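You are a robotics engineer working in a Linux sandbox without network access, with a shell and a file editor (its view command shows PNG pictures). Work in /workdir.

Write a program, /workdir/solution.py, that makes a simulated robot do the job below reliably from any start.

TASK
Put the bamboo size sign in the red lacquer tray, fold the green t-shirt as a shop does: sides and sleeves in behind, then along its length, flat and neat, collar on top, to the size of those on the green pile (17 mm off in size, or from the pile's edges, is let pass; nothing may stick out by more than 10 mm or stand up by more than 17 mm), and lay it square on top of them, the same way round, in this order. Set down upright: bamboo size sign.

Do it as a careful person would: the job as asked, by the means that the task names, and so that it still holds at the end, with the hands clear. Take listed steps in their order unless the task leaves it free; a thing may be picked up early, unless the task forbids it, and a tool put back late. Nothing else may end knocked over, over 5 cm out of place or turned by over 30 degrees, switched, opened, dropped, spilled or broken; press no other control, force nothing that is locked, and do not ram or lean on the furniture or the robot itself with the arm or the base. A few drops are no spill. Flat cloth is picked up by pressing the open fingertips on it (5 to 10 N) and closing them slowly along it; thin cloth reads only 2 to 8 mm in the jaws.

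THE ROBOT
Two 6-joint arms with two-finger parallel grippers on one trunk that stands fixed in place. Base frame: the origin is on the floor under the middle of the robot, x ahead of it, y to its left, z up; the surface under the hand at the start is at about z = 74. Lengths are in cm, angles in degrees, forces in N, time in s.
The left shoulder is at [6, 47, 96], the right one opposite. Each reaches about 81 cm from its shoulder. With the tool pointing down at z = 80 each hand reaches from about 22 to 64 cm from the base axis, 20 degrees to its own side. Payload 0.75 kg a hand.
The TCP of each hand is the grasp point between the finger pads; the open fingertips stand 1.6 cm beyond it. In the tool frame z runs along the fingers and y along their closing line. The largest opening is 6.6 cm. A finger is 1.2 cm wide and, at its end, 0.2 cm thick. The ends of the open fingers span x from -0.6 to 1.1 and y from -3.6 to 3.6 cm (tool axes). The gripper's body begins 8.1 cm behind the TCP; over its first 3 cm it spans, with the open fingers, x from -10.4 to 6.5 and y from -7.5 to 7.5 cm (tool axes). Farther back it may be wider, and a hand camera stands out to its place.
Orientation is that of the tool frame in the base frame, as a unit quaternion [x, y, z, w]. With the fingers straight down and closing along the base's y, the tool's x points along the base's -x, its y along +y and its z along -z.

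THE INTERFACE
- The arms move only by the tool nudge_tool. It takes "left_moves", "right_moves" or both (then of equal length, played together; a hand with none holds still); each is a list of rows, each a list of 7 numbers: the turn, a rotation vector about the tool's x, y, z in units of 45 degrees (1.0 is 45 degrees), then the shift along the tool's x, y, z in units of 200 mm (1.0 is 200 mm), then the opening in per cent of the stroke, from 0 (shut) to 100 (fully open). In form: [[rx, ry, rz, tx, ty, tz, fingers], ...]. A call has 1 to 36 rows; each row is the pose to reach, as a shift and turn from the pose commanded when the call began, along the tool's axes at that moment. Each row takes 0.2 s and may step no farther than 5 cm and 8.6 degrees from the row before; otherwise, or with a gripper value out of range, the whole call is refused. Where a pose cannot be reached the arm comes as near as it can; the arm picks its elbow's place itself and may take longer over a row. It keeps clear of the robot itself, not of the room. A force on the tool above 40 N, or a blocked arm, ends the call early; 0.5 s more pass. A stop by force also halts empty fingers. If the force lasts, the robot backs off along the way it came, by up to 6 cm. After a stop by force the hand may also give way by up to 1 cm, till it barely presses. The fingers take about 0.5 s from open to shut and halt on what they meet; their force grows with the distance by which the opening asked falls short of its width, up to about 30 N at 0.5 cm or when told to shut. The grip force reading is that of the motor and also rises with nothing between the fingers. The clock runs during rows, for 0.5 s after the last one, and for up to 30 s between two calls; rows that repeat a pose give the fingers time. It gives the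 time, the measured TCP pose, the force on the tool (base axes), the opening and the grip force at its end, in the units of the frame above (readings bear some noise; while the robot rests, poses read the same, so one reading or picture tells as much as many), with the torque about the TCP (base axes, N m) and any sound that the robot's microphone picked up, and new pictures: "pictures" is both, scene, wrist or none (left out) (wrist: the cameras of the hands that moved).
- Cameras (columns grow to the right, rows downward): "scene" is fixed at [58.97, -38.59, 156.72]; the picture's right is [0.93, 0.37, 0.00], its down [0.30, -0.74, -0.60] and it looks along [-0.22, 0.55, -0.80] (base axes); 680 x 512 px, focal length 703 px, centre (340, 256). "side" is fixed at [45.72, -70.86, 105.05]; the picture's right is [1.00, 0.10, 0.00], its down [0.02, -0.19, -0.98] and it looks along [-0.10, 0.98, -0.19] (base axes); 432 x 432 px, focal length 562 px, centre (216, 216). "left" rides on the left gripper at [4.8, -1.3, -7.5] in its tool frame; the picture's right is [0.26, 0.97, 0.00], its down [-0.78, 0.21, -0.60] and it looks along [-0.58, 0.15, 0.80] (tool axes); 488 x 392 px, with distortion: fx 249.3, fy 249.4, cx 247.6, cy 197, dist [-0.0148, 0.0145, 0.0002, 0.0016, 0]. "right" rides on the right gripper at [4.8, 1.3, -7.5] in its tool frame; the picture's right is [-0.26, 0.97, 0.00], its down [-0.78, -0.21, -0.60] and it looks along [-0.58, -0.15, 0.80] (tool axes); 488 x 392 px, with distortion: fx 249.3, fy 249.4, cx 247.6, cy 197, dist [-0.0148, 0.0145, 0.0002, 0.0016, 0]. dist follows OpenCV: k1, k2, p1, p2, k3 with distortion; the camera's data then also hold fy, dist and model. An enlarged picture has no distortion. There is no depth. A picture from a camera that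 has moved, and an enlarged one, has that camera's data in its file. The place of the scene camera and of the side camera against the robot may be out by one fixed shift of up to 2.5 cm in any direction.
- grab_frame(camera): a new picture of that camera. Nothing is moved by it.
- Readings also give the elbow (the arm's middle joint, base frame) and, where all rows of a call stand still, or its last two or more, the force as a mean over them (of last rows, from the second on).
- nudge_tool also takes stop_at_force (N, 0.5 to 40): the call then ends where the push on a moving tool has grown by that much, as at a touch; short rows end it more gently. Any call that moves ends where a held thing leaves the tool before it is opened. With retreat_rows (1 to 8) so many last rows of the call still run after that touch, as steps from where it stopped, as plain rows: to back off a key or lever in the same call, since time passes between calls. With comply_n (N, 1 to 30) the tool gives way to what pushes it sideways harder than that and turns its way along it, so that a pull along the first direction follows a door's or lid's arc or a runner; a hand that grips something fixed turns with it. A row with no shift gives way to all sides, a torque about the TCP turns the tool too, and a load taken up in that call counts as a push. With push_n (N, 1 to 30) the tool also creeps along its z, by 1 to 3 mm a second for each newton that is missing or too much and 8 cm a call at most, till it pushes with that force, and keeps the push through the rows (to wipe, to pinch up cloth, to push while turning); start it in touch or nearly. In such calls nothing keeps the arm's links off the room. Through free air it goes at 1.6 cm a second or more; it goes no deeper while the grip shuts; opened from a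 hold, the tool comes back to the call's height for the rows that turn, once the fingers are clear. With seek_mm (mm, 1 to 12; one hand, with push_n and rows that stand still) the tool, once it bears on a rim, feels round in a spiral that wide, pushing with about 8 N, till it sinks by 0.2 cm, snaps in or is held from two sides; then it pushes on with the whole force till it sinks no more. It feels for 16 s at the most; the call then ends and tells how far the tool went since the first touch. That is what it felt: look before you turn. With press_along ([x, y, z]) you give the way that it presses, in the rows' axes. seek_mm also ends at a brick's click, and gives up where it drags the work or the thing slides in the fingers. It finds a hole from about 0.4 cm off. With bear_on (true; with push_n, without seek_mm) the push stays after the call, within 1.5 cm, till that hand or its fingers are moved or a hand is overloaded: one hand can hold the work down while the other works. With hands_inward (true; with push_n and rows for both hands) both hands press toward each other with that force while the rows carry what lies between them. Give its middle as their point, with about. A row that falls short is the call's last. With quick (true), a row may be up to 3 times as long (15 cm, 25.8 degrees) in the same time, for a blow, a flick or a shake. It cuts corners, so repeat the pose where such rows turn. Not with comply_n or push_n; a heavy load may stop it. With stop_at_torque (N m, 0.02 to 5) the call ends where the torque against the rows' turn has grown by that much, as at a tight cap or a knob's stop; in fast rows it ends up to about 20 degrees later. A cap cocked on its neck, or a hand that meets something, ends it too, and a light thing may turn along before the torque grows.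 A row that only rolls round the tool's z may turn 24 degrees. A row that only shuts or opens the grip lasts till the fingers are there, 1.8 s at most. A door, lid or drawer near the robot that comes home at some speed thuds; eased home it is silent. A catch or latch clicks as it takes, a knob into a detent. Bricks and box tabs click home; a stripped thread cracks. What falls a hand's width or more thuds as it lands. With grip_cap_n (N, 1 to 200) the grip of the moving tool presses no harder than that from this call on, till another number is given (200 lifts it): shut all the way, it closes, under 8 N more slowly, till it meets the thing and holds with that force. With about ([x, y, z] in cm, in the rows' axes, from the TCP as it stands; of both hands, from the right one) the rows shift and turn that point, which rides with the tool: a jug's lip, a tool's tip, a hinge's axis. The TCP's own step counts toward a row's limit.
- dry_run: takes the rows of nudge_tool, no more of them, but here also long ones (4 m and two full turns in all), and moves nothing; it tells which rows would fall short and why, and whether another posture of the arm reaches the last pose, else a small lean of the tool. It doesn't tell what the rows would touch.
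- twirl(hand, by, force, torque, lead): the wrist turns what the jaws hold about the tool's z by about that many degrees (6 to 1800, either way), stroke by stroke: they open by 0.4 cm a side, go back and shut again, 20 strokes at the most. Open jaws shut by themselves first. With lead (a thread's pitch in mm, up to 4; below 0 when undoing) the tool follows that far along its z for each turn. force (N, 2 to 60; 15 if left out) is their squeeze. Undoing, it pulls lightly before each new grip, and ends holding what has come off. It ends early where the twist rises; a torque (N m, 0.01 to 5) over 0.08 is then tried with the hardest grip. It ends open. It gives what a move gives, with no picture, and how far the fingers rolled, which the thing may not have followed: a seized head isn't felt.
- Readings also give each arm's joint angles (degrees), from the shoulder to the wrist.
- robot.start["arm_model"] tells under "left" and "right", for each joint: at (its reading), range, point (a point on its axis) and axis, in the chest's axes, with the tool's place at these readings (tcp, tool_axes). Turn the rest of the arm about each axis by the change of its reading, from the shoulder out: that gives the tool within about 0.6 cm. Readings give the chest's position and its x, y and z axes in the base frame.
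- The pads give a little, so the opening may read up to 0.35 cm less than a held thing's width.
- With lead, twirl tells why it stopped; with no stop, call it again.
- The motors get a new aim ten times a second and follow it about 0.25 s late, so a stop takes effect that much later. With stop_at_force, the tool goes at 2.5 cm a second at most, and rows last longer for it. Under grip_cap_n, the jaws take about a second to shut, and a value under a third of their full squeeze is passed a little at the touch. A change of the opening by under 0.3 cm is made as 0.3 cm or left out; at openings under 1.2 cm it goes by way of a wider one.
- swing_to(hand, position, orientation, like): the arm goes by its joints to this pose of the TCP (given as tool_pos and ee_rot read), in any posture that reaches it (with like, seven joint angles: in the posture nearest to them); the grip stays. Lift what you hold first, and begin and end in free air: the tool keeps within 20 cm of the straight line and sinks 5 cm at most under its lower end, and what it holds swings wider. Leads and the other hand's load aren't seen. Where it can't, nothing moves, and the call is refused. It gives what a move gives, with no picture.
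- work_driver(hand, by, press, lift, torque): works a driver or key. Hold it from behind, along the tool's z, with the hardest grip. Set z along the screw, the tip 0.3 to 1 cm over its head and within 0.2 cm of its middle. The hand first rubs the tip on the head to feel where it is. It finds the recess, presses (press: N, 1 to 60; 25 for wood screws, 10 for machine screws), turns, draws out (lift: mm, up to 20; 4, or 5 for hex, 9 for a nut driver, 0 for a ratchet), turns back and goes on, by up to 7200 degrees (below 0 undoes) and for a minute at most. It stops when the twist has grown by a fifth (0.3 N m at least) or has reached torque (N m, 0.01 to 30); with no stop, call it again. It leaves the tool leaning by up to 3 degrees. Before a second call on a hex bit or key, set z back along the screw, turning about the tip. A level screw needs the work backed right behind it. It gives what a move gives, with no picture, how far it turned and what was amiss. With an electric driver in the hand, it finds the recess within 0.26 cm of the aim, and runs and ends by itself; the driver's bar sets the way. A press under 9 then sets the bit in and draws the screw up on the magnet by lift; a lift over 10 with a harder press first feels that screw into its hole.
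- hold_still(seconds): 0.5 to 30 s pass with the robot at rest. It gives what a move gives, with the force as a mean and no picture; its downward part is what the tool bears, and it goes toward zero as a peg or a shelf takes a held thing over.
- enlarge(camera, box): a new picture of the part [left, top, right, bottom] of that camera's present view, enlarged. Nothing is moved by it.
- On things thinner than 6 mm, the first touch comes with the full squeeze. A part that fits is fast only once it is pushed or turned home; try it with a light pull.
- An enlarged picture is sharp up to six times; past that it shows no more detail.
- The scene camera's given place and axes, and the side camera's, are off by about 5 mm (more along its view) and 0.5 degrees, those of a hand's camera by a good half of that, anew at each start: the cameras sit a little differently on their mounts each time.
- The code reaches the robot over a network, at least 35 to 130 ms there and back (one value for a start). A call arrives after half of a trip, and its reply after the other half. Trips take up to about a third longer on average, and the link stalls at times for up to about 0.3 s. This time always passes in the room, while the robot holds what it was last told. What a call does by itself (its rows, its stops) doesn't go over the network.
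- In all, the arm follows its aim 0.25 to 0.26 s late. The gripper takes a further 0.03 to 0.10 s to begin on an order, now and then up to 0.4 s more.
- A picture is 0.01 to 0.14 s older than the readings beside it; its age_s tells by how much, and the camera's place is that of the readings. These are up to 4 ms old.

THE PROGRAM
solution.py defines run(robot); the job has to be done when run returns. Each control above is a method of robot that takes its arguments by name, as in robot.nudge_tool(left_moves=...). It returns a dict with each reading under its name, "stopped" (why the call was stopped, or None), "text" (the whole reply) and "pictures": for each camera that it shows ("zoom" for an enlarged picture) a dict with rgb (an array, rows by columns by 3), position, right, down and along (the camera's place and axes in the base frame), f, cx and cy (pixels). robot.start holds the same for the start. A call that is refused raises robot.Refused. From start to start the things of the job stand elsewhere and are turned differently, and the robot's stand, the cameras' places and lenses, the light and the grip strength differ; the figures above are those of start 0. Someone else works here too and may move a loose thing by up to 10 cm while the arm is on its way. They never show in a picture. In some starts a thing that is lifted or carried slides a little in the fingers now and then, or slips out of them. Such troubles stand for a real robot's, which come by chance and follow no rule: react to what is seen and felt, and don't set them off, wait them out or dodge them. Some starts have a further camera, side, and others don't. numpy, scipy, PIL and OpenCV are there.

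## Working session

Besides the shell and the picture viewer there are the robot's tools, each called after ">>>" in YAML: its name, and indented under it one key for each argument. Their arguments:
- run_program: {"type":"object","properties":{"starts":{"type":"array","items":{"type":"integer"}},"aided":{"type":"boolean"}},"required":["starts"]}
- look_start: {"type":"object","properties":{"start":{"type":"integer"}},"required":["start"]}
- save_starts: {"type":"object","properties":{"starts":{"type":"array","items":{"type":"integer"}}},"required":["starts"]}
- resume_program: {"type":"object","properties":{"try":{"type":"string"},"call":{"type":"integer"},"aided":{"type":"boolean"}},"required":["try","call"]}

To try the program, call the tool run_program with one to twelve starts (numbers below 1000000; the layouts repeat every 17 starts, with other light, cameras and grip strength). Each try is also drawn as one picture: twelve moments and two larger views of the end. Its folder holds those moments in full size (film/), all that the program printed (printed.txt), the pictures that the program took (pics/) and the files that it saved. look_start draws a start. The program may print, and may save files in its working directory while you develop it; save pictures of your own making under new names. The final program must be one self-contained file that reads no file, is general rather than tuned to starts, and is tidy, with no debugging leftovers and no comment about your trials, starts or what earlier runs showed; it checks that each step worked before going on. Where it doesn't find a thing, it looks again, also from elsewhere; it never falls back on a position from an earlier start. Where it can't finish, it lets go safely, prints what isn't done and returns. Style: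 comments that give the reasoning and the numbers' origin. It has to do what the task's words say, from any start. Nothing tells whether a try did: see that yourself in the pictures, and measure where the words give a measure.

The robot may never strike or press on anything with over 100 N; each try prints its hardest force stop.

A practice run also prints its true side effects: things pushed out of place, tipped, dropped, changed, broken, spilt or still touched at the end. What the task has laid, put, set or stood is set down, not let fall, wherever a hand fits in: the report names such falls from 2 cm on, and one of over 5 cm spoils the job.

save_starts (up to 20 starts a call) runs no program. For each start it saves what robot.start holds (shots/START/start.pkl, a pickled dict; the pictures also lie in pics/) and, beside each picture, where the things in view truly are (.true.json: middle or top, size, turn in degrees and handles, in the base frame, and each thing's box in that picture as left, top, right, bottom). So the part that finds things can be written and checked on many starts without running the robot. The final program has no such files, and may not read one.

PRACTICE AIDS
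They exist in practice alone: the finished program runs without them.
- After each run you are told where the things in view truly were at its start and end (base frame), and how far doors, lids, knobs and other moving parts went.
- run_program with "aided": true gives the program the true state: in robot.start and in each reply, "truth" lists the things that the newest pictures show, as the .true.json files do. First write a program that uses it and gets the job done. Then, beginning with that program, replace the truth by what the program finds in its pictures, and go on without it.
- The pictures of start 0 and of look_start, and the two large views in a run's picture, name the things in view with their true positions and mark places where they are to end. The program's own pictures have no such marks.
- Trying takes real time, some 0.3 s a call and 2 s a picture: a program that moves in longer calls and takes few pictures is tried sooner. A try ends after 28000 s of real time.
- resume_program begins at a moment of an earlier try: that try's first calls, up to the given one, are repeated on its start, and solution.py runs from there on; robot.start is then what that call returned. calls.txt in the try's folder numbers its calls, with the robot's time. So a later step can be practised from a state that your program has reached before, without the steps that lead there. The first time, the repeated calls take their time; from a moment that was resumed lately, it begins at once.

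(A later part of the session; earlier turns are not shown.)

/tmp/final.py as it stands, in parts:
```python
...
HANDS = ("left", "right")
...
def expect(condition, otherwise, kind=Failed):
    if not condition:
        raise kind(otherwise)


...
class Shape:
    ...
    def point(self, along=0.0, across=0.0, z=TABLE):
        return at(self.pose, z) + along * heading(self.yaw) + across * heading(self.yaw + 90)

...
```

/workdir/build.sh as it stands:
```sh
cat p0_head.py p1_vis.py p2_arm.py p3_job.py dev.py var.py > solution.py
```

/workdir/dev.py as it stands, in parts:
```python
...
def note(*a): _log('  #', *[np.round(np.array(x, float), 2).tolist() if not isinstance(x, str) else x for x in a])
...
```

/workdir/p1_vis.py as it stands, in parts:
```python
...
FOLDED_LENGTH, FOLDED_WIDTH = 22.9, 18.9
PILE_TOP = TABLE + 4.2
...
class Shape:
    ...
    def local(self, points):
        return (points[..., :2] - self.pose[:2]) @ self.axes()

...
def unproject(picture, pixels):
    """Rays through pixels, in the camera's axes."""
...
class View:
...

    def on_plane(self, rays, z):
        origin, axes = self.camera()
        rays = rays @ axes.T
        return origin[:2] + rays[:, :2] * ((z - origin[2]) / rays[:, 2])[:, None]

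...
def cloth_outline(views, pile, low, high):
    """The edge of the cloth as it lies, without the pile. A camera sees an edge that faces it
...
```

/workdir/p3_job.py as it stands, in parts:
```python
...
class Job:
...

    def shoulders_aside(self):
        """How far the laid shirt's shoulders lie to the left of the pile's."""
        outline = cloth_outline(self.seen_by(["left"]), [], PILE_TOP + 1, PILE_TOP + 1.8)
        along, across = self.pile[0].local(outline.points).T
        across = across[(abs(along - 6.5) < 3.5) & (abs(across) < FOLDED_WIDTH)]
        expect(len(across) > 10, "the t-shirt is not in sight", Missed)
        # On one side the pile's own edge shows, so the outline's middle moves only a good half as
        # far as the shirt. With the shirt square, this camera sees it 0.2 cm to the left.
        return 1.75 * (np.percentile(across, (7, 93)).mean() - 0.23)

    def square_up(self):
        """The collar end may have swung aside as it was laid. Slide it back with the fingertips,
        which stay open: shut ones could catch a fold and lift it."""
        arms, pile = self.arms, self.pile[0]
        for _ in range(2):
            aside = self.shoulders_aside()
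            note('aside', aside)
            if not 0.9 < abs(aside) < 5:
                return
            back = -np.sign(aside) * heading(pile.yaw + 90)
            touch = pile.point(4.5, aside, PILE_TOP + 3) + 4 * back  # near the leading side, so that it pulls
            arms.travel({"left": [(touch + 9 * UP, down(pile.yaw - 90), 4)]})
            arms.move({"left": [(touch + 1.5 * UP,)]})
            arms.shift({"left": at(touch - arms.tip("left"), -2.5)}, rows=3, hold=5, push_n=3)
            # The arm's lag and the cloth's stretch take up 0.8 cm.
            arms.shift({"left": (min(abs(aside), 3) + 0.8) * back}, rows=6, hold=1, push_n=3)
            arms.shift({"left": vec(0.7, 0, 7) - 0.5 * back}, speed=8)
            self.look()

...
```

```bash
cd /workdir && cat > e16.py <<'EOF'
import re
s=open('p3_job.py').read()
a=s.index('    def shoulders_aside(self):'); b=s.index('    def square_up(self):')
s=s[:a]+'''    def shoulders_aside(self):
        """How far the laid shirt's shoulders lie to the left of the pile's."""
        view, pile = self.views["left"], self.pile[0]
        along, across = pile.local(cloth_outline([view], [], PILE_TOP + 1, PILE_TOP + 1.8).points).T
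        sides = across[(abs(along - 6.5) < 3.5) & (abs(across) < FOLDED_WIDTH)]
        printed = pile.local(view.on_plane(view.holes("green"), PILE_TOP + 2.6))
        printed = printed[(abs(printed) < FOLDED_WIDTH / 2).all(1)]
        expect(len(sides) > 10 and len(printed) > 100, "the t-shirt doesn't lie face up on the pile")
        note('sides', np.percentile(sides, (93, 7)), printed.mean(0))
        # Each moves half as far as the shoulders: the print lies halfway to the crease, and on one
        # side the outline is the pile's own. With the shirt square, the two add up to 0.7 cm.
        return np.percentile(sides, (7, 93)).mean() + printed[:, 1].mean() - 0.7

'''+s[b:]
def rep(a,b):
    global s
    assert s.count(a)==1,(a,s.count(a)); s=s.replace(a,b)
rep("if not 0.9 < abs(aside) < 5:","if not 1.2 < abs(aside) < 6:")
rep("take up 0.8 cm.","take up 0.6 cm.")
rep("3) + 0.8) * back","3) + 0.6) * back")
open('p3_job.py','w').write(s)
s=open('p1_vis.py').read()
rep('''    def on_plane(self, rays, z):
''','''    def holes(self, colour):
        """Rays through what is printed on a colour."""
        return unproject(self.picture, np.argwhere(self.masks[colour] & (self.strength[colour] < 0))[:, ::-1])

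    def on_plane(self, rays, z):
''')
open('p1_vis.py','w').write(s)
EOF
python3 e16.py && sh build.sh && cat mock.py | head -120
```

```text
"""stand-in with drawn pictures: catches exceptions, refused rows, joint limits and near collisions before a slow real run"""
import os,sys,numpy as np,cv2,kin,itertools
from c2 import *
def box(x,y,z,n=(3,3,2)): return np.array(list(itertools.product(*[np.linspace(*r,k) for r,k in zip((x,y,z),n)])))
BODY=np.vstack([box((-2.5,2.5),(-7.5,7.5),(-11.1,-8.1),(3,7,2)),box((3.5,6.5),(-2.3,2.3),(-9.5,-7)),box((-10.4,-3),(-2.5,2.5),(-14,-8.1),(4,3,3)),box((-3.5,3.5),(-3,3),(-21,-11),(3,3,4))])
class Mock:
    class Refused(Exception): pass
    def __init__(s,i):
        s.start=start(i); s.t=0; s.o={h:100 for h in HANDS}; s.T=true_shapes(truth(i)); s.stage=''; s.worst={}
        s.P={h:(np.array(s.start[h+'_tool_pos'],float),Rotation.from_quat(s.start[h+'_ee_rot']).as_matrix()) for h in HANDS}; s.P0=dict(s.P)
        s.J={h:kin.joints(h,*s.P[h]) for h in HANDS}; s.wall=round((s.T[1].pose[0]-33.3)/5)*5+72.5
        s.fing={h:cv2.morphologyEx((s.start['pictures'][h]['rgb'].max(2)<70).astype(np.uint8),cv2.MORPH_OPEN,np.ones((7,7)))>0 for h in HANDS}
        for h in HANDS: s.fing[h][:100]=0
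    def rep(s):
        r=dict(s.start); r.update(time=round(s.t,1),stopped=None,text='',pictures={})
        for h,(p,R) in s.P.items():
            p=p.copy(); p[2]+=max(0,74.1-(p+1.6*R[:,2])[2]); r[h+'_gripper_force']=25.
            r[h+'_tool_pos']=list(p); r[h+'_ee_rot']=list(Rotation.from_matrix(R).as_quat()); r[h+'_width']=max(2.9 if 'sign' in s.stage else 1.0 if 'pile' in s.stage else .4,s.o[h]*.066)
        return r
    def low(s,k,v):
        k=(s.stage,k); s.worst[k]=min(s.worst.get(k,1e9),v)
        if os.environ.get('K')==' '.join(k) and v<2.5: print(k[1],round(v,1),*[((p+1.6*R[:,2]).round(1).tolist(),R[:,2].round(2).tolist()) for p,R in s.P.values()])
    def check(s,hands):
        B={h:s.P[h][0]+BODY@s.P[h][1].T+UP*max(0,74-(s.P[h][0]+1.6*s.P[h][1][:,2])[2]) for h in HANDS}
        s.low('hands',cKDTree(B['left']).query(B['right'])[0].min()-1)
        for h in hands:
            p,R=s.P[h]; j=kin.joints(h,p,R); alt=j+[0,0,0,180,-2*j[4],180]
            C=[s.J[h]+wrap(x-s.J[h]) for x in (j,alt)]; j=min(C,key=lambda x:abs(x-s.J[h]).sum())
            os.environ.get('J')==s.stage+h[0] and print(j.round(),(p+1.6*R[:,2]).round(1),R[:,2].round(2)); s.low(h[0]+' jump',(45-abs(j-s.J[h]).max())/5); s.J[h]=j
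            s.low(h[0]+' j4',(175-abs(j[3]))/4); s.low(h[0]+' j6',(175-abs(j[5]))/4); s.low(h[0]+' j5',min(126-j[4],j[4]+105)/2); s.low(h[0]+' sing',abs(j[4])/5)
            s.low(h[0]+' reach',G['spare_reach'](h,p+1.6*R[:,2],R)+1.2)
            b=B[h]; s.low(h[0]+' table',b[:,2].min()-74); s.low(h[0]+' wall',s.wall-b[:,0].max()); s.low(h[0]+' platform',np.maximum(b[:,0]-17.5,b[:,2]-83.3).min())
            for n,t,d,z in (('pile',s.T[1],(12,10.5),78.2),('sign',s.T[4],(4.5,1.5),s.T[4].levels[-1])):
                s.low(h[0]+' '+n,np.maximum((abs(t.local(b))-d).max(1),b[:,2]-z).min())
    def nudge_tool(s,left_moves=None,right_moves=None,quick=False,**kw):
        k=3 if quick else 1; M={h:m for h,m in (('left',left_moves),('right',right_moves)) if m is not None}; P0=dict(s.P)
        n,=set(map(len,M.values())); assert 1<=n<=36
        for i in range(n):
            for h in M:
                m=np.array(M[h][i]); p0,R0=P0[h]; p=p0+R0@m[3:6]*20; R=R0@Rotation.from_rotvec(m[:3]*np.pi/4).as_matrix()
                assert np.linalg.norm(p-s.P[h][0])<=5*k and np.degrees(Rotation.from_matrix(R.T@s.P[h][1]).magnitude())<=8.6*k,'row too long'
                s.P[h]=(p,R); s.o[h]=m[6]
            s.check(M)
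        if 'push_n' in kw and 'sign' not in s.stage:
            for h in M:
                p,R=s.P[h]; s.P[h]=(p+R[:,2]*((81 if s.stage in('lay_on_pile','square_up') and p[1]>12 else 74.1)-.11*kw['push_n']-(p+1.6*R[:,2])[2])/R[2,2],R)
        s.t+=.2*n+.6; return s.rep()
    def grab_frame(s,camera):
        pic=dict(s.start['pictures'][camera])
        if camera in HANDS:
            M=s.P[camera][1]@s.P0[camera][1].T; pic['position']=s.P[camera][0]+M@(pic['position']-s.P0[camera][0])
            for k in('right','down','along'): pic[k]=M@pic[k]
        im=np.full_like(pic['rgb'],160); A=np.column_stack([pic[k] for k in('right','down','along')])
        for t in (s.T[3],s.T[2],s.T[1],s.T[0],s.T[4]):
            for z in np.linspace(t.levels[0],t.levels[-1],12):
                d=(np.column_stack([t.points@t.axes().T+t.pose[:2],np.full(len(t.points),z)])-pic['position'])@A; d=d[d[:,2]>1]
                if len(d)>2: cv2.fillPoly(im,[np.int32((d[:,:2]/d[:,2:]*pic['f']+[pic['cx']-.5,pic['cy']-.5])*8)],{'green':(75,130,90),'red':(130,50,45),'wood':(190,150,90)}[t.colour],shift=3)
        if camera in HANDS: im[s.fing[camera]]=35
        pic['rgb']=im; r=s.rep(); r['pictures']={camera:pic}; return r
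    def hold_still(s,seconds): s.t+=seconds; return s.rep()
    def swing_to(s,hand,position,orientation,like=None): s.P[hand]=(np.array(position),Rotation.from_quat(orientation).as_matrix()); s.t+=1; return s.rep()
    def advance(s,job):
        T=s.T; pile=T[1]
        def cut(lo,hi,pose): T[0]=Shape.polygon('green',[p for k,p in enumerate([(a,np.clip(b,lo,hi)) for a,b in flat_shirt().points[::3]]) ] and dedupe([(a,np.clip(b,lo,hi)) for a,b in flat_shirt().points[::3]]),[74.4]); T[0].pose=vec(*pose)
        if s.moved<3: return
        if s.stage=='move_sign': T[4]=sign_shape(74.5); T[4].pose=T[3].pose
        if s.stage=='turn_shirt': T[0].pose=vec(job.middle,-30.5,88)
        if s.stage=='fold_first_side': cut(-9.4,30,(55.8,-29,93))
        if s.stage=='fold_second_side': cut(-9.4,9.4,(55.8,-29,93))
        if s.stage=='turn_strip': cut(-9.4,9.4,(55,-1.5,181))
        if s.stage=='fold_in_half': T[0]=folded_shirt(76.6); T[0].pose=at(job.shirt.point(11),job.shirt.yaw)+[.5,.5,2]
        if s.stage in('fetch_pile','return_pile'): T[1].pose[:]=job.pile[0].pose; T[2].pose[:]=job.pile[1].pose
        if s.stage=='lay_on_pile': T[0]=folded_shirt(80.8); T[0].pose=pile.pose
def dedupe(P): return [p for p,q in zip(P,[(1e9,1e9)]+P) if np.hypot(p[0]-q[0],p[1]-q[1])>.01]
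if __name__=='__main__':
  for i in map(int,sys.argv[2:]):
    G={}; exec(compile(open('solution.py').read(),'solution.py','exec'),G); G['startno']=lambda:i; G['STOP_AT']=None; m=Mock(i%17); m.moved=0
    if sys.argv[1]=='q': G['_log']=lambda *a: sys.exit(a[0][-700:]) if 'Traceback' in str(a[0]) else None
    st,lk,nt=G['stage'],G['Job'].look,m.nudge_tool
    def stage(job,name): m.stage=name; m.moved=0; st(job,name)
    def look(job,*a,**k): m.advance(job); return lk(job,*a,**k)
    def nudge(**k): m.moved+=1; return nt(**k)
    G['stage']=stage; G['Job'].look=look; m.nudge_tool=nudge
    G['run'](m); print(i,'sim time',round(m.t),{' '.join(k):round(float(v),1) for k,v in m.worst.items() if v<1.8})
```

```bash
cd /workdir && python3 - <<'EOF'
s=open('mock.py').read()
s=s.replace("""        if camera in HANDS: im[s.fing""","""        if s.T[0].levels[0]>78:
            d=(s.T[0].point(-1,0,80.8)-pic['position'])@A; cv2.circle(im,tuple(np.int32(d[:2]/d[2]*pic['f']+[pic['cx'],pic['cy']]).tolist()),12,(230,230,230),-1)
        if camera in HANDS: im[s.fing""")
s=s.replace("T[0].pose=pile.pose\n","T[0].pose=pile.pose+(0,-1.2,0)\n        if s.stage=='square_up': T[0].pose=pile.pose\n")
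open('mock.py','w').write(s)
EOF
python3 mock.py v 0 2>&1 | sed -n '/== square_up/,$p' | cut -c1-200; python3 mock.py q 8 10
```

```text
== square_up (after call 163) cpu=3.9
  # sides [9.99, -10.45] [-0.93, -1.25]
  # aside -2.18
[164] attempt.square_up.travel t=164.2 | l [37.7, 23.9, 90.6] F=[0, 0, 0] w=4.0 g=25
[165] attempt.square_up t=165.4 | l [37.7, 23.9, 83.1] F=[0, 0, 0] w=4.0 g=25
[166] attempt.square_up.shift t=167.6 | l [37.7, 23.8, 80.7] F=[0, 0, 0] w=4.0 g=25
[167] attempt.square_up.shift t=169.6 | l [37.7, 26.6, 80.7] F=[0, 0, 0] w=4.0 g=25
[168] attempt.square_up.shift t=171.2 | l [38.4, 26.1, 87.7] F=[0, 0, 0] w=4.0 g=25
[169] look.look.travel t=173.0 | l [31.1, 39.1, 116.3] F=[0, 0, 0] w=6.6000000000000005 g=25 | r [40.0, -37.2, 114.4] F=[-1, 1, 0] w=6.6000000000000005 g=25
  # sides [10.0, -9.26] [-0.98, -0.1]
  # aside -0.43
== check_pile (after call 172) cpu=4.0
  # laid 0.94 [0.03, -0.03] -0.13
== return_pile (after call 172) cpu=4.0
[173] return_pile.push_pile.travel t=175.6 | l [33.8, 9.7, 87.7] F=[0, 0, 0] w=6.6000000000000005 g=25
[174] attempt.return_pile.push_pile t=177.0 | l [33.8, 9.7, 77.7] F=[0, 0, 0] w=6.6000000000000005 g=25
[175] attempt.return_pile.push_pile t=180.4 | l [34.4, 21.5, 75.6] F=[0, 0, 0] w=6.6000000000000005 g=25
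[176] attempt.return_pile.push_pile t=181.8 | l [34.4, 19.0, 87.6] F=[0, 0, 0] w=6.6000000000000005 g=25
[177] look.look.travel t=184.8 | l [31.1, 39.1, 116.3] F=[0, 0, 0] w=6.6000000000000005 g=25 | r [40.0, -37.2, 114.4] F=[-1, 1, 0] w=6.6000000000000005 g=25
  # pile [0.39, 0.56, 0.91] [33.27, 31.09, 2.62] [34.76, 30.11, -0.38] [33.21, 30.96, 2.75]
0 sim time 185 {'move_sign l wall': 1.3, 'turn_strip l platform': 1.7, 'fold_in_half l table': 0.9, 'fold_in_half r table': 1.5, 'lay_on_pile hands': 1.7, 'lay_on_pile l pile': 1.0}
8 sim time 186 {'turn_shirt l platform': 1.1, 'turn_shirt r platform': 1.3, 'turn_strip l platform': 1.7, 'fold_in_half l table': 0.9, 'fold_in_half r table': 1.5, 'fetch_pile l platform': 1.7, 'lay_on_pile hands': 1.7, 'lay_on_pile l jump': 1.8, 'lay_on_pile l pile': 1.7}
10 sim time 185 {'fold_in_half l table': 0.9, 'fold_in_half l pile': 0.5, 'fold_in_half r table': 1.5, 'lay_on_pile hands': 1.7, 'lay_on_pile l pile': 0.7}
```

>>> run_program:
  starts: [717,720,722,918,920,922,925,926,928,930,932,934]
  aided: true

```text
start 717: the program ran to its end; ended at 124 s after 115 calls; force stops 1, the hardest at 40 N; side effects: none; picture: runs/024_start717/film.png
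truly, at the start (base frame, cm): bamboo size sign middle [33.2, 32.7, 80.9], turned -82.0 degrees; red lacquer tray top [57.6, 32.3, 74.5], turned -81.0 degrees; green t-shirt middle [47.0, -6.0, 74.2], its own corners (two of the hem, then the upper outer ends) [[25.9, 13.2, 74.2], [22.1, -19.9, 74.2], [55.6, -32.3, 74.3], [61.2, 17.8, 74.3]], the middle of its top edge [67.2, -8.2, 74.2], 100% lying open; folded green t-shirt middle [33.5, 33.0, 77.1], turned -86.0 degrees; folded green t-shirt middle [34.8, 32.5, 75.0], turned -89.0 degrees; tea towel middle [37.4, 58.1, 75.4], its own corners [[40.0, 56.5, 74.1], [45.5, 52.7, 74.1], [32.6, 50.9, 74.1], [26.9, 67.8, 74.7]], 37% lying open; lacquer tray middle [57.6, 32.3, 74.6], turned -81.0 degrees
truly, at the end (base frame, cm): bamboo size sign middle [57.8, 32.9, 77.2], turned -84.0 degrees; red lacquer tray top [57.6, 32.3, 74.5], turned -81.0 degrees; green t-shirt middle [52.0, -7.5, 74.6], its own corners (two of the hem, then the upper outer ends) [[54.1, -28.5, 75.5], [48.8, -26.7, 74.2], [31.8, 1.7, 74.1], [47.9, 5.6, 74.5]], the middle of its top edge [54.0, 12.1, 74.2], 67% lying open; folded green t-shirt middle [33.5, 33.0, 77.1], turned -86.0 degrees; folded green t-shirt middle [34.8, 32.5, 75.0], turned -89.0 degrees
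Trying again: a hand has met something.
Trying again: the jaws haven't got it.
Trying again: the jaws haven't got it.
Not done: fold the t-shirt, lay the t-shirt square on the pile; the jaws haven't got it.

start 720: the program ran to its end; ended at 210 s after 182 calls; force stops 0; side effects: none; picture: runs/024_start720/film.png
truly, at the start (base frame, cm): bamboo size sign middle [33.4, 32.3, 80.9], turned -81.0 degrees; red lacquer tray top [58.5, 34.1, 74.5], turned -100.0 degrees; green t-shirt middle [47.4, -5.6, 74.2], its own corners (two of the hem, then the upper outer ends) [[25.5, 12.8, 74.2], [23.1, -20.4, 74.2], [57.0, -31.5, 74.3], [60.5, 18.7, 74.3]], the middle of its top edge [67.6, -7.0, 74.2], 100% lying open; folded green t-shirt middle [33.7, 32.6, 77.1], turned -85.0 degrees; folded green t-shirt middle [35.0, 32.2, 75.0], turned -87.0 degrees; tea towel middle [37.4, 58.1, 75.4], its own corners [[40.0, 56.5, 74.1], [45.5, 52.7, 74.1], [32.6, 50.9, 74.1], [26.9, 67.8, 74.7]], 37% lying open; lacquer tray middle [58.5, 34.1, 74.6], turned -100.0 degrees
truly, at the end (base frame, cm): bamboo size sign middle [59.3, 34.0, 77.2], turned -99.0 degrees; red lacquer tray top [58.5, 34.1, 74.5], turned -100.0 degrees; green t-shirt middle [32.8, 31.6, 79.3], its own corners (two of the hem, then the upper outer ends) [[42.5, 33.8, 78.8], [42.4, 28.4, 78.7], [33.0, 38.4, 79.6], [39.5, 27.0, 79.8]], the middle of its top edge [44.7, 32.4, 78.3], 28% lying open; folded green t-shirt middle [33.6, 31.8, 77.1], turned -86.0 degrees; folded green t-shirt middle [34.9, 32.3, 75.0], turned -87.0 degrees

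start 722: the program ran to its end; ended at 230 s after 212 calls; force stops 0; side effects: none; picture: runs/024_start722/film.png
truly, at the start (base frame, cm): bamboo size sign middle [28.7, 32.2, 80.9], turned -86.0 degrees; red lacquer tray top [55.6, 29.4, 74.5], turned -85.0 degrees; green t-shirt middle [41.5, -6.7, 74.2], its own corners (two of the hem, then the upper outer ends) [[18.7, 10.4, 74.2], [18.0, -22.9, 74.2], [52.5, -32.2, 74.3], [53.5, 18.3, 74.3]], the middle of its top edge [61.8, -7.1, 74.2], 100% lying open; folded green t-shirt middle [29.1, 32.6, 77.1], turned -90.0 degrees; folded green t-shirt middle [30.1, 31.7, 75.0], turned -92.0 degrees; lacquer tray middle [55.6, 29.4, 74.6], turned -85.0 degrees; tea towel middle [32.4, 58.1, 75.4], its own corners [[35.0, 56.5, 74.1], [40.5, 52.7, 74.1], [27.6, 50.9, 74.1], [21.9, 67.8, 74.7]], 37% lying open
truly, at the end (base frame, cm): bamboo size sign middle [56.3, 29.5, 77.2], turned -83.0 degrees; red lacquer tray top [55.6, 29.4, 74.5], turned -85.0 degrees; green t-shirt middle [30.3, 31.6, 79.4], its own corners (two of the hem, then the upper outer ends) [[39.6, 33.1, 78.7], [39.4, 26.4, 79.0], [32.0, 38.5, 79.1], [37.2, 26.3, 80.6]], the middle of its top edge [41.5, 29.8, 78.3], 26% lying open; folded green t-shirt middle [30.5, 32.1, 77.1], turned -89.0 degrees; folded green t-shirt middle [31.6, 32.2, 75.0], turned -89.0 degrees
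Trying again: the jaws haven't got it.
Trying again: the jaws haven't got it.

start 918: the program ran to its end; ended at 205 s after 173 calls; force stops 0; side effects: none; picture: runs/024_start918/film.png
truly, at the start (base frame, cm): bamboo size sign middle [33.2, 31.3, 80.9], turned -83.0 degrees; red lacquer tray top [64.4, 30.9, 74.5], turned -81.0 degrees; green t-shirt middle [44.7, -6.5, 74.2], its own corners (two of the hem, then the upper outer ends) [[21.9, 10.6, 74.2], [21.2, -22.7, 74.2], [55.7, -32.0, 74.3], [56.7, 18.5, 74.3]], the middle of its top edge [65.0, -6.9, 74.2], 100% lying open; folded green t-shirt middle [33.5, 31.7, 77.1], turned -87.0 degrees; folded green t-shirt middle [34.7, 31.1, 75.0], turned -90.0 degrees; lacquer tray middle [64.4, 30.9, 74.6], turned -81.0 degrees; tea towel middle [37.4, 58.1, 75.4], its own corners [[40.0, 56.5, 74.1], [45.5, 52.7, 74.1], [32.6, 50.9, 74.1], [26.9, 67.8, 74.7]], 37% lying open
truly, at the end (base frame, cm): bamboo size sign middle [64.4, 31.2, 77.2], turned -70.0 degrees; red lacquer tray top [64.4, 30.9, 74.5], turned -81.0 degrees; green t-shirt middle [32.5, 30.8, 79.3], its own corners (two of the hem, then the upper outer ends) [[42.4, 33.6, 79.2], [41.4, 25.9, 78.7], [36.2, 36.4, 79.2], [39.2, 25.9, 80.0]], the middle of its top edge [43.9, 30.9, 78.3], 27% lying open; folded green t-shirt middle [33.7, 30.9, 77.1], turned -88.0 degrees; folded green t-shirt middle [35.2, 31.1, 75.0], turned -89.0 degrees

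start 920: the program ran to its end; ended at 195 s after 173 calls; force stops 0; side effects: none; picture: runs/024_start920/film.png
truly, at the start (base frame, cm): bamboo size sign middle [33.1, 32.9, 80.9], turned -81.0 degrees; red lacquer tray top [63.3, 33.7, 74.5], turned -67.0 degrees; green t-shirt middle [47.5, -6.2, 74.2], its own corners (two of the hem, then the upper outer ends) [[24.6, 10.7, 74.2], [24.2, -22.6, 74.2], [58.7, -31.6, 74.3], [59.2, 18.9, 74.2]], the middle of its top edge [67.8, -6.5, 74.2], 100% lying open; folded green t-shirt middle [33.4, 33.3, 77.1], turned -85.0 degrees; folded green t-shirt middle [34.8, 32.9, 75.0], turned -87.0 degrees; lacquer tray middle [63.3, 33.7, 74.6], turned -67.0 degrees; tea towel middle [37.4, 58.1, 75.4], its own corners [[40.0, 56.5, 74.1], [45.5, 52.7, 74.1], [32.6, 50.9, 74.1], [26.9, 67.8, 74.7]], 37% lying open
truly, at the end (base frame, cm): bamboo size sign middle [63.9, 33.9, 77.2], turned -65.0 degrees; red lacquer tray top [63.3, 33.7, 74.5], turned -67.0 degrees; green t-shirt middle [31.9, 34.6, 79.3], its own corners (two of the hem, then the upper outer ends) [[40.9, 42.5, 78.4], [41.9, 32.7, 78.6], [33.2, 40.6, 79.1], [39.6, 30.4, 80.3]], the middle of its top edge [43.5, 35.1, 78.3], 29% lying open; folded green t-shirt middle [32.8, 34.3, 77.1], turned -81.0 degrees; folded green t-shirt middle [34.2, 35.0, 75.0], turned -83.0 degrees

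start 922: the program ran to its end; ended at 224 s after 193 calls; force stops 0; side effects: none; picture: runs/024_start922/film.png
truly, at the start (base frame, cm): bamboo size sign middle [33.1, 30.3, 80.9], turned -85.0 degrees; red lacquer tray top [62.0, 31.5, 74.5], turned -59.0 degrees; green t-shirt middle [47.4, -6.9, 74.2], its own corners (two of the hem, then the upper outer ends) [[26.2, 12.2, 74.2], [22.6, -20.9, 74.2], [56.1, -33.2, 74.3], [61.3, 16.9, 74.2]], the middle of its top edge [67.6, -9.1, 74.2], 100% lying open; folded green t-shirt middle [33.4, 30.6, 77.1], turned -89.0 degrees; folded green t-shirt middle [34.5, 29.9, 75.0], turned -91.0 degrees; lacquer tray middle [62.0, 31.5, 74.6], turned -59.0 degrees; tea towel middle [37.4, 58.1, 75.4], its own corners [[40.0, 56.5, 74.1], [45.5, 52.7, 74.1], [32.6, 50.9, 74.1], [26.9, 67.8, 74.7]], 37% lying open
truly, at the end (base frame, cm): bamboo size sign middle [62.8, 31.2, 77.2], turned -60.0 degrees; red lacquer tray top [62.0, 31.5, 74.5], turned -59.0 degrees; green t-shirt middle [32.5, 31.4, 79.4], its own corners (two of the hem, then the upper outer ends) [[43.2, 33.4, 79.1], [42.1, 27.8, 78.8], [32.9, 38.0, 79.2], [38.4, 25.8, 79.9]], the middle of its top edge [43.7, 31.1, 78.8], 26% lying open; folded green t-shirt middle [34.2, 31.0, 77.1], turned -92.0 degrees; folded green t-shirt middle [35.3, 31.0, 75.0], turned -92.0 degrees
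Trying again: the jaws haven't got it.

start 925: the program ran to its end; ended at 221 s after 180 calls; force stops 0; side effects: none; picture: runs/024_start925/film.png
truly, at the start (base frame, cm): bamboo size sign middle [33.0, 31.4, 80.9], turned -90.0 degrees; red lacquer tray top [62.0, 36.7, 74.5], turned -90.0 degrees; green t-shirt middle [45.7, -7.1, 74.2], its own corners (two of the hem, then the upper outer ends) [[25.3, 12.9, 74.2], [20.3, -20.0, 74.2], [53.2, -33.8, 74.3], [60.9, 16.1, 74.3]], the middle of its top edge [65.8, -10.2, 74.2], 100% lying open; folded green t-shirt middle [33.3, 31.7, 77.1], turned -94.0 degrees; folded green t-shirt middle [34.3, 30.4, 75.0], turned -97.0 degrees; lacquer tray middle [62.0, 36.7, 74.6], turned -90.0 degrees; tea towel middle [37.4, 58.1, 75.4], its own corners [[40.0, 56.5, 74.1], [45.5, 52.7, 74.1], [32.6, 50.9, 74.1], [26.9, 67.8, 74.7]], 37% lying open
truly, at the end (base frame, cm): bamboo size sign middle [62.5, 36.4, 77.2], turned -81.0 degrees; red lacquer tray top [62.0, 36.7, 74.5], turned -90.0 degrees; green t-shirt middle [32.2, 30.8, 79.4], its own corners (two of the hem, then the upper outer ends) [[42.9, 31.1, 78.7], [40.5, 24.8, 78.7], [34.9, 36.0, 79.4], [37.9, 24.6, 80.3]], the middle of its top edge [43.2, 28.4, 78.3], 27% lying open; folded green t-shirt middle [34.0, 30.7, 77.1], turned -99.0 degrees; folded green t-shirt middle [35.1, 29.8, 75.0], turned -101.0 degrees

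start 926: the program ran to its end; ended at 194 s after 172 calls; force stops 0; side effects: none; picture: runs/024_start926/film.png
truly, at the start (base frame, cm): bamboo size sign middle [28.7, 32.2, 80.9], turned -86.0 degrees; red lacquer tray top [55.6, 29.4, 74.5], turned -85.0 degrees; green t-shirt middle [41.5, -6.7, 74.2], its own corners (two of the hem, then the upper outer ends) [[18.7, 10.4, 74.2], [18.0, -22.9, 74.2], [52.5, -32.2, 74.3], [53.5, 18.3, 74.3]], the middle of its top edge [61.8, -7.1, 74.2], 100% lying open; folded green t-shirt middle [29.1, 32.6, 77.1], turned -90.0 degrees; folded green t-shirt middle [30.1, 31.7, 75.0], turned -92.0 degrees; tea towel middle [32.4, 58.1, 75.4], its own corners [[35.0, 56.5, 74.1], [40.5, 52.7, 74.1], [27.6, 50.9, 74.1], [21.9, 67.8, 74.7]], 37% lying open; lacquer tray middle [55.6, 29.4, 74.6], turned -85.0 degrees
truly, at the end (base frame, cm): bamboo size sign middle [55.9, 29.9, 77.2], turned -83.0 degrees; red lacquer tray top [55.6, 29.4, 74.5], turned -85.0 degrees; green t-shirt middle [30.6, 31.7, 79.4], its own corners (two of the hem, then the upper outer ends) [[39.0, 36.3, 78.7], [40.1, 27.6, 79.0], [34.4, 38.2, 79.5], [37.0, 26.4, 79.9]], the middle of its top edge [42.1, 30.2, 78.1], 26% lying open; folded green t-shirt middle [30.5, 31.9, 77.1], turned -89.0 degrees; folded green t-shirt middle [31.7, 32.0, 75.0], turned -89.0 degrees

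start 928: the program ran to its end; ended at 207 s after 173 calls; force stops 0; side effects: none; picture: runs/024_start928/film.png
truly, at the start (base frame, cm): bamboo size sign middle [37.9, 29.6, 80.9], turned -79.0 degrees; red lacquer tray top [62.3, 30.3, 74.5], turned -81.0 degrees; green t-shirt middle [51.0, -12.2, 74.2], its own corners (two of the hem, then the upper outer ends) [[30.7, 7.8, 74.2], [25.6, -25.1, 74.2], [58.4, -38.8, 74.2], [66.2, 11.0, 74.3]], the middle of its top edge [71.1, -15.3, 74.2], 100% lying open; folded green t-shirt middle [38.1, 29.9, 77.1], turned -83.0 degrees; folded green t-shirt middle [39.5, 29.7, 75.0], turned -86.0 degrees; tea towel middle [42.4, 53.1, 75.4], its own corners [[45.0, 51.5, 74.1], [50.5, 47.7, 74.1], [37.6, 45.9, 74.1], [31.9, 62.8, 74.7]], 37% lying open; lacquer tray middle [62.3, 30.3, 74.6], turned -81.0 degrees
truly, at the end (base frame, cm): bamboo size sign middle [63.0, 29.9, 77.2], turned -82.0 degrees; red lacquer tray top [62.3, 30.3, 74.5], turned -81.0 degrees; green t-shirt middle [34.9, 29.4, 79.4], its own corners (two of the hem, then the upper outer ends) [[45.0, 33.4, 78.7], [45.0, 27.0, 78.8], [36.2, 35.8, 79.2], [39.6, 25.8, 79.5]], the middle of its top edge [45.9, 30.5, 78.4], 27% lying open; folded green t-shirt middle [36.8, 29.6, 77.1], turned -84.0 degrees; folded green t-shirt middle [38.8, 30.4, 75.0], turned -84.0 degrees

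start 930: the program ran to its end; ended at 200 s after 173 calls; force stops 0; side effects: none; picture: runs/024_start930/film.png
truly, at the start (base frame, cm): bamboo size sign middle [38.3, 30.3, 80.9], turned -87.0 degrees; red lacquer tray top [60.5, 34.6, 74.5], turned -98.0 degrees; green t-shirt middle [49.4, -10.7, 74.2], its own corners (two of the hem, then the upper outer ends) [[27.4, 7.4, 74.2], [25.2, -25.8, 74.2], [59.2, -36.7, 74.3], [62.5, 13.7, 74.3]], the middle of its top edge [69.7, -12.1, 74.2], 100% lying open; folded green t-shirt middle [38.7, 30.6, 77.1], turned -91.0 degrees; folded green t-shirt middle [39.7, 29.7, 75.0], turned -93.0 degrees; lacquer tray middle [60.5, 34.6, 74.6], turned -98.0 degrees; tea towel middle [42.4, 53.1, 75.4], its own corners [[45.0, 51.5, 74.1], [50.5, 47.7, 74.1], [37.6, 45.9, 74.1], [31.9, 62.8, 74.7]], 37% lying open
truly, at the end (base frame, cm): bamboo size sign middle [61.4, 34.7, 77.2], turned -95.0 degrees; red lacquer tray top [60.5, 34.6, 74.5], turned -98.0 degrees; green t-shirt middle [36.8, 30.3, 79.4], its own corners (two of the hem, then the upper outer ends) [[46.2, 31.6, 78.9], [45.8, 27.3, 78.6], [40.3, 37.0, 79.1], [42.7, 25.4, 79.9]], the middle of its top edge [48.2, 29.8, 78.3], 26% lying open; folded green t-shirt middle [38.1, 30.6, 77.1], turned -90.0 degrees; folded green t-shirt middle [39.4, 30.5, 75.0], turned -91.0 degrees

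start 932: the program ran to its end; ended at 214 s after 173 calls; force stops 0; side effects: none; picture: runs/024_start932/film.png
truly, at the start (base frame, cm): bamboo size sign middle [32.4, 29.8, 80.9], turned -86.0 degrees; red lacquer tray top [60.6, 32.0, 74.5], turned -56.0 degrees; green t-shirt middle [45.6, -6.8, 74.2], its own corners (two of the hem, then the upper outer ends) [[25.0, 12.9, 74.2], [20.4, -20.0, 74.2], [53.5, -33.4, 74.3], [60.5, 16.6, 74.3]], the middle of its top edge [65.7, -9.6, 74.2], 100% lying open; folded green t-shirt middle [32.7, 30.1, 77.1], turned -89.0 degrees; folded green t-shirt middle [33.8, 29.3, 75.0], turned -92.0 degrees; lacquer tray middle [60.6, 32.0, 74.6], turned -56.0 degrees; tea towel middle [37.4, 58.1, 75.4], its own corners [[40.0, 56.5, 74.1], [45.5, 52.7, 74.1], [32.6, 50.9, 74.1], [26.9, 67.8, 74.7]], 37% lying open
truly, at the end (base frame, cm): bamboo size sign middle [61.4, 31.6, 77.2], turned -57.0 degrees; red lacquer tray top [60.6, 32.0, 74.5], turned -56.0 degrees; green t-shirt middle [31.6, 30.3, 79.4], its own corners (two of the hem, then the upper outer ends) [[42.1, 32.0, 79.2], [40.8, 27.6, 79.2], [34.5, 35.5, 79.4], [35.7, 24.5, 79.6]], the middle of its top edge [43.1, 31.3, 78.9], 26% lying open; folded green t-shirt middle [32.9, 30.2, 77.1], turned -90.0 degrees; folded green t-shirt middle [34.2, 30.3, 75.0], turned -91.0 degrees

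start 934: the program ran to its end; ended at 199 s after 173 calls; force stops 0; side effects: none; picture: runs/024_start934/film.png
truly, at the start (base frame, cm): bamboo size sign middle [38.4, 31.2, 80.9], turned -90.0 degrees; red lacquer tray top [65.3, 29.7, 74.5], turned -93.0 degrees; green t-shirt middle [50.4, -12.1, 74.2], its own corners (two of the hem, then the upper outer ends) [[29.4, 7.2, 74.2], [25.5, -25.9, 74.2], [58.8, -38.5, 74.3], [64.7, 11.6, 74.3]], the middle of its top edge [70.6, -14.4, 74.2], 100% lying open; folded green t-shirt middle [38.7, 31.5, 77.1], turned -94.0 degrees; folded green t-shirt middle [39.7, 30.2, 75.0], turned -96.0 degrees
truly, at the end (base frame, cm): bamboo size sign middle [64.6, 29.6, 77.2], turned -86.0 degrees; red lacquer tray top [65.3, 29.7, 74.5], turned -93.0 degrees; green t-shirt middle [37.4, 30.6, 79.4], its own corners (two of the hem, then the upper outer ends) [[49.4, 33.0, 78.6], [45.9, 25.0, 79.2], [40.5, 35.5, 79.2], [42.5, 25.2, 80.1]], the middle of its top edge [48.1, 28.8, 78.7], 26% lying open; folded green t-shirt middle [38.5, 30.6, 77.1], turned -97.0 degrees; folded green t-shirt middle [39.8, 30.1, 75.0], turned -97.0 degrees
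```

```bash
cd /workdir; sed -n '/== fold_first_side/,$p' runs/024_start717/log.txt | cut -c1-260 | head -70
```

```text
== fold_first_side (after call 33) cpu=1.4
  # part [41.11, -32.72, 82.71] 1.0
  # part [43.18, -31.46, 84.93] 1.0
[34] pinch.hover.travel t=37.5 | l [36.7, 8.1, 83.5] F=[-5, 7, 0] w=3.6 g=0 | r [35.1, -27.3, 84.4] F=[0, 1, 2] w=3.55 g=0
[35] fold_first_side.pinch.hover t=38.8 | l [37.2, 7.3, 77.1] F=[1, -1, 3] w=3.6 g=0 | r [35.3, -27.2, 77.2] F=[1, 0, 3] w=3.55 g=0
  # hand error left [0.33, -0.51, 0.12, 0.72, -1.21, -5.04] [0.09] 270.0
  # hand error right [-0.15, -0.76, -0.09, -0.05, 1.63, -1.73] [0.0] 281.0
[38] pinch.press.shift t=42.0 | l [36.1, 7.8, 74.5] F=[0, 2, 7] w=3.59 g=0 | r [35.0, -26.5, 74.3] F=[-2, -2, 8] w=3.54 g=0
[39] fold_first_side.pinch.shut t=44.9 | l [36.1, 7.7, 74.4] F=[-2, 3, 9] w=0.3 g=28 | r [35.1, -26.3, 74.2] F=[-1, -1, 10] w=0.21 g=28
[40] fold_first_side.pinch.shut t=45.7 | l [36.1, 7.7, 74.4] F=[-2, 3, 9] w=0.3 g=28 | r [35.1, -26.3, 74.2] F=[-2, -1, 11] w=0.21 g=28
[41] fold_first_side.pinch.shift t=46.9 | l [35.7, 8.3, 75.2] F=[5, -7, -3] w=0.29 g=28 | r [34.5, -26.7, 75.6] F=[1, 0, -5] w=0.21 g=28
[42] fold_first_side.pinch.shift t=47.6 | r [34.9, -26.4, 74.3] F=[1, 0, 3] w=0.21 g=28
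[43] attempt.fold_first_side.pinch t=48.6 | r [34.9, -26.3, 74.3] F=[-1, 1, 6] w=3.96 g=0
[44] fold_first_side.pinch.shift t=49.6 | r [34.4, -26.6, 76.9] F=[2, 1, -4] w=4.0 g=0
[45] pinch.press.shift t=52.8 | r [35.6, -25.0, 74.3] F=[-4, -4, 9] w=3.98 g=0
[46] fold_first_side.pinch.shut t=55.5 | r [35.9, -24.9, 74.2] F=[-3, -4, 12] w=0.29 g=28
[47] fold_first_side.pinch.shut t=56.3 | r [35.9, -24.9, 74.2] F=[-3, -4, 11] w=0.29 g=28
[48] fold_first_side.pinch.shift t=57.5 | r [35.4, -25.2, 75.5] F=[3, 2, -4] w=0.27 g=28
[49] fold_first_side.carry.reach t=60.6 | l [24.1, 10.5, 111.6] F=[0, -3, -3] w=0.29 g=28 | r [23.4, -25.0, 112.3] F=[1, 3, -5] w=0.27 g=28
[50] fold_first_side.carry.reach t=65.9 | l [61.1, 10.4, 75.6] F=[2, -3, 2] w=0.29 g=28 | r [60.3, -24.1, 75.5] F=[-9, -3, 3] w=0.27 g=28
[51] attempt.fold_first_side t=66.9 | l [61.4, 10.9, 75.3] F=[-2, 1, 0] w=2.38 g=0 | r [60.6, -24.5, 75.5] F=[-5, -2, 1] w=2.37 g=0
[53] attempt.fold_first_side.reach t=68.5 | l [63.5, 11.9, 80.7] F=[0, 0, -3] w=2.38 g=0 | r [62.9, -25.1, 81.9] F=[9, 4, -3] w=2.37 g=0
[54] fold_first_side.look.travel t=70.8 | l [30.9, 39.0, 115.6] F=[0, 0, -5] w=6.59 g=0 | r [39.8, -37.7, 113.5] F=[0, 1, -4] w=6.57 g=0
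== fold_second_side (after call 57) cpu=2.0
  # part [61.77, -29.15, 100.64] 1.0
  # part [59.48, -25.28, 98.64] 0.67
  # far [5.36, 9.52]
[58] clamp.hover.travel t=72.9 | l [32.1, -0.2, 83.5] F=[-4, 8, 0] w=4.6 g=0 | r [42.8, -25.5, 84.2] F=[2, 1, 2] w=4.59 g=0
[59] fold_second_side.clamp.hover t=74.3 | l [32.5, -1.3, 76.9] F=[1, -1, 2] w=4.6 g=0 | r [43.2, -25.3, 77.3] F=[2, 0, 3] w=4.59 g=0
  # hand error left [0.64, -0.7, 0.16, 0.87, -1.63, -5.01] [0.0] 346.0
  # hand error right [0.38, -0.72, -0.25, -0.13, 2.61, -1.92] [0.0] 236.0
[62] clamp.press.shift t=76.9 | l [30.5, -1.5, 74.7] F=[4, -8, 7] w=4.58 g=0 | r [42.4, -25.0, 74.3] F=[-3, -3, 11] w=4.62 g=1
[63] fold_second_side.clamp.shut t=78.2 STOP=stopped in row 4 (right hand): the force on the tool passed its limit at 40 N (the readings are from after the stop); the commanded pose is now the measured one | l [30.5, -1.1, 74.4] F=[-2, 4, 1] w=1.5 g=0 | r [41.
   TEXT ['stopped in row 4 (right hand): the force on the tool passed its limit at 40 N (the readings are from after the stop); the commanded pose is now the measured one']
  # MISSED a hand has met something
[64] attempt.put_back t=79.2 | l [31.4, -0.7, 74.6] F=[-1, 7, 2] w=3.96 g=0 | r [42.1, -24.9, 74.2] F=[5, 4, 2] w=4.55 g=0
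[65] attempt.put_back.shift t=80.5 | l [30.6, -0.6, 82.2] F=[1, 1, -4] w=4.0 g=0 | r [41.4, -25.4, 82.3] F=[-1, 0, -4] w=4.56 g=0
[66] attempt.look.travel t=82.7 | l [30.8, 39.4, 115.0] F=[-2, -2, -5] w=6.6 g=0 | r [39.4, -37.1, 114.0] F=[-6, -1, -5] w=6.57 g=0
  # part [60.4, -30.33, 97.86] 1.0
  # part [59.49, -25.26, 98.74] 0.72
  # far [5.39, 9.61]
[70] clamp.hover.travel t=84.9 | l [31.0, -1.3, 84.3] F=[-4, 9, -1] w=4.6 g=0 | r [43.3, -25.5, 84.7] F=[1, 2, 2] w=4.64 g=0
[71] fold_second_side.clamp.hover t=86.2 | l [31.3, -2.1, 77.8] F=[2, -2, 3] w=4.6 g=0 | r [43.2, -25.5, 77.2] F=[1, 1, 3] w=4.64 g=0
  # hand error left [0.73, -0.78, 0.18, 1.21, -1.83, -4.96] [0.0] 330.0
  # hand error right [0.39, -0.66, -0.25, -0.18, 2.68, -1.81] [0.0] 234.0
[74] clamp.press.shift t=88.8 | l [30.8, -1.0, 74.7] F=[0, 1, 9] w=4.58 g=0 | r [42.5, -25.1, 74.4] F=[-3, -2, 11] w=4.67 g=0
[75] fold_second_side.clamp.shut t=90.6 | l [32.1, -0.4, 74.3] F=[-3, -1, 8] w=0.2 g=28 | r [44.5, -24.7, 74.6] F=[-6, -2, 3] w=0.0 g=22
[76] fold_second_side.clamp.shut t=91.4 | l [32.1, -0.3, 74.3] F=[-2, -1, 7] w=0.2 g=28 | r [44.5, -24.7, 74.6] F=[-5, -3, 2] w=0.0 g=22
  # MISSED the jaws haven't got it
[79] attempt.put_back t=92.5 | l [32.9, -0.1, 74.5] F=[1, -3, 9] w=2.67 g=0 | r [44.6, -24.6, 74.6] F=[-2, 0, 2] w=2.5 g=0
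[80] attempt.put_back.shift t=93.8 | l [32.4, 1.2, 81.0] F=[-1, 1, -3] w=2.69 g=0 | r [44.3, -24.9, 82.5] F=[-1, 1, -4] w=2.5 g=0
[81] attempt.look.travel t=96.0 | l [30.6, 39.5, 114.7] F=[-2, -1, -5] w=6.59 g=0 | r [39.7, -37.0, 113.9] F=[-4, 0, -5] w=6.57 g=0
  # part [58.72, -31.5, 94.43] 0.92
  # part [59.85, -27.87, 98.37] 0.63
  # far [5.18, 9.12]
[85] clamp.hover.travel t=98.2 | l [31.0, -0.8, 83.5] F=[-3, 8, -1] w=4.64 g=0 | r [43.5, -28.3, 84.3] F=[2, 0, 2] w=4.62 g=0
[86] fold_second_side.clamp.hover t=99.5 | l [31.4, -1.4, 77.0] F=[0, -1, 3] w=4.64 g=0 | r [43.8, -27.9, 77.4] F=[2, 0, 3] w=4.62 g=0
  # hand error left [0.69, -0.8, 0.22, 1.09, -1.47, -4.9] [0.0] 287.0
  # hand error right [0.31, -0.4, -0.37, -0.1, 2.95, -2.08] [0.04] 160.0
[89] clamp.press.shift t=102.1 | l [30.9, -0.4, 74.6] F=[4, -6, 6] w=4.62 g=0 | r [42.8, -27.7, 74.3] F=[-4, -3, 10] w=4.63 g=0
[90] fold_second_side.clamp.shut t=104.0 | l [32.3, 0.2, 74.3] F=[-5, 4, 8] w=0.23 g=28 | r [44.9, -27.1, 74.8] F=[-4, -1, 2] w=0.0 g=22
[91] fold_second_side.clamp.shut t=104.7 | l [32.3, 0.2, 74.3] F=[-4, 2, 7] w=0.23 g=28 | r [45.0, -27.1, 74.8] F=[-3, -1, 2] w=0.0 g=22
  # MISSED the jaws haven't got it
[94] attempt.put_back t=105.8 | l [33.2, 0.5, 74.5] F=[-4, 6, 6] w=2.72 g=0 | r [45.1, -27.1, 74.8] F=[-2, -1, 2] w=2.5 g=0
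[95] attempt.put_back.shift t=107.2 | l [32.8, 1.6, 81.0] F=[0, 1, -4] w=2.74 g=0 | r [44.7, -27.4, 82.6] F=[0, 0, -4] w=2.5 g=0
[96] attempt.look.travel t=109.3 | l [30.6, 39.3, 115.2] F=[-2, 0, -5] w=6.6 g=0 | r [40.2, -36.9, 113.6] F=[-3, -1, -4] w=6.57 g=0
  # part [56.66, -32.66, 90.21] 0.88
  # part [59.42, -25.27, 98.41] 0.71
  # far [5.41, 9.43]
[100] clamp.hover.travel t=111.5 | l [31.3, 0.0, 83.7] F=[-4, 9, -1] w=4.6 g=0 | r [43.6, -25.2, 84.7] F=[2, 0, 2] w=4.55 g=0
```

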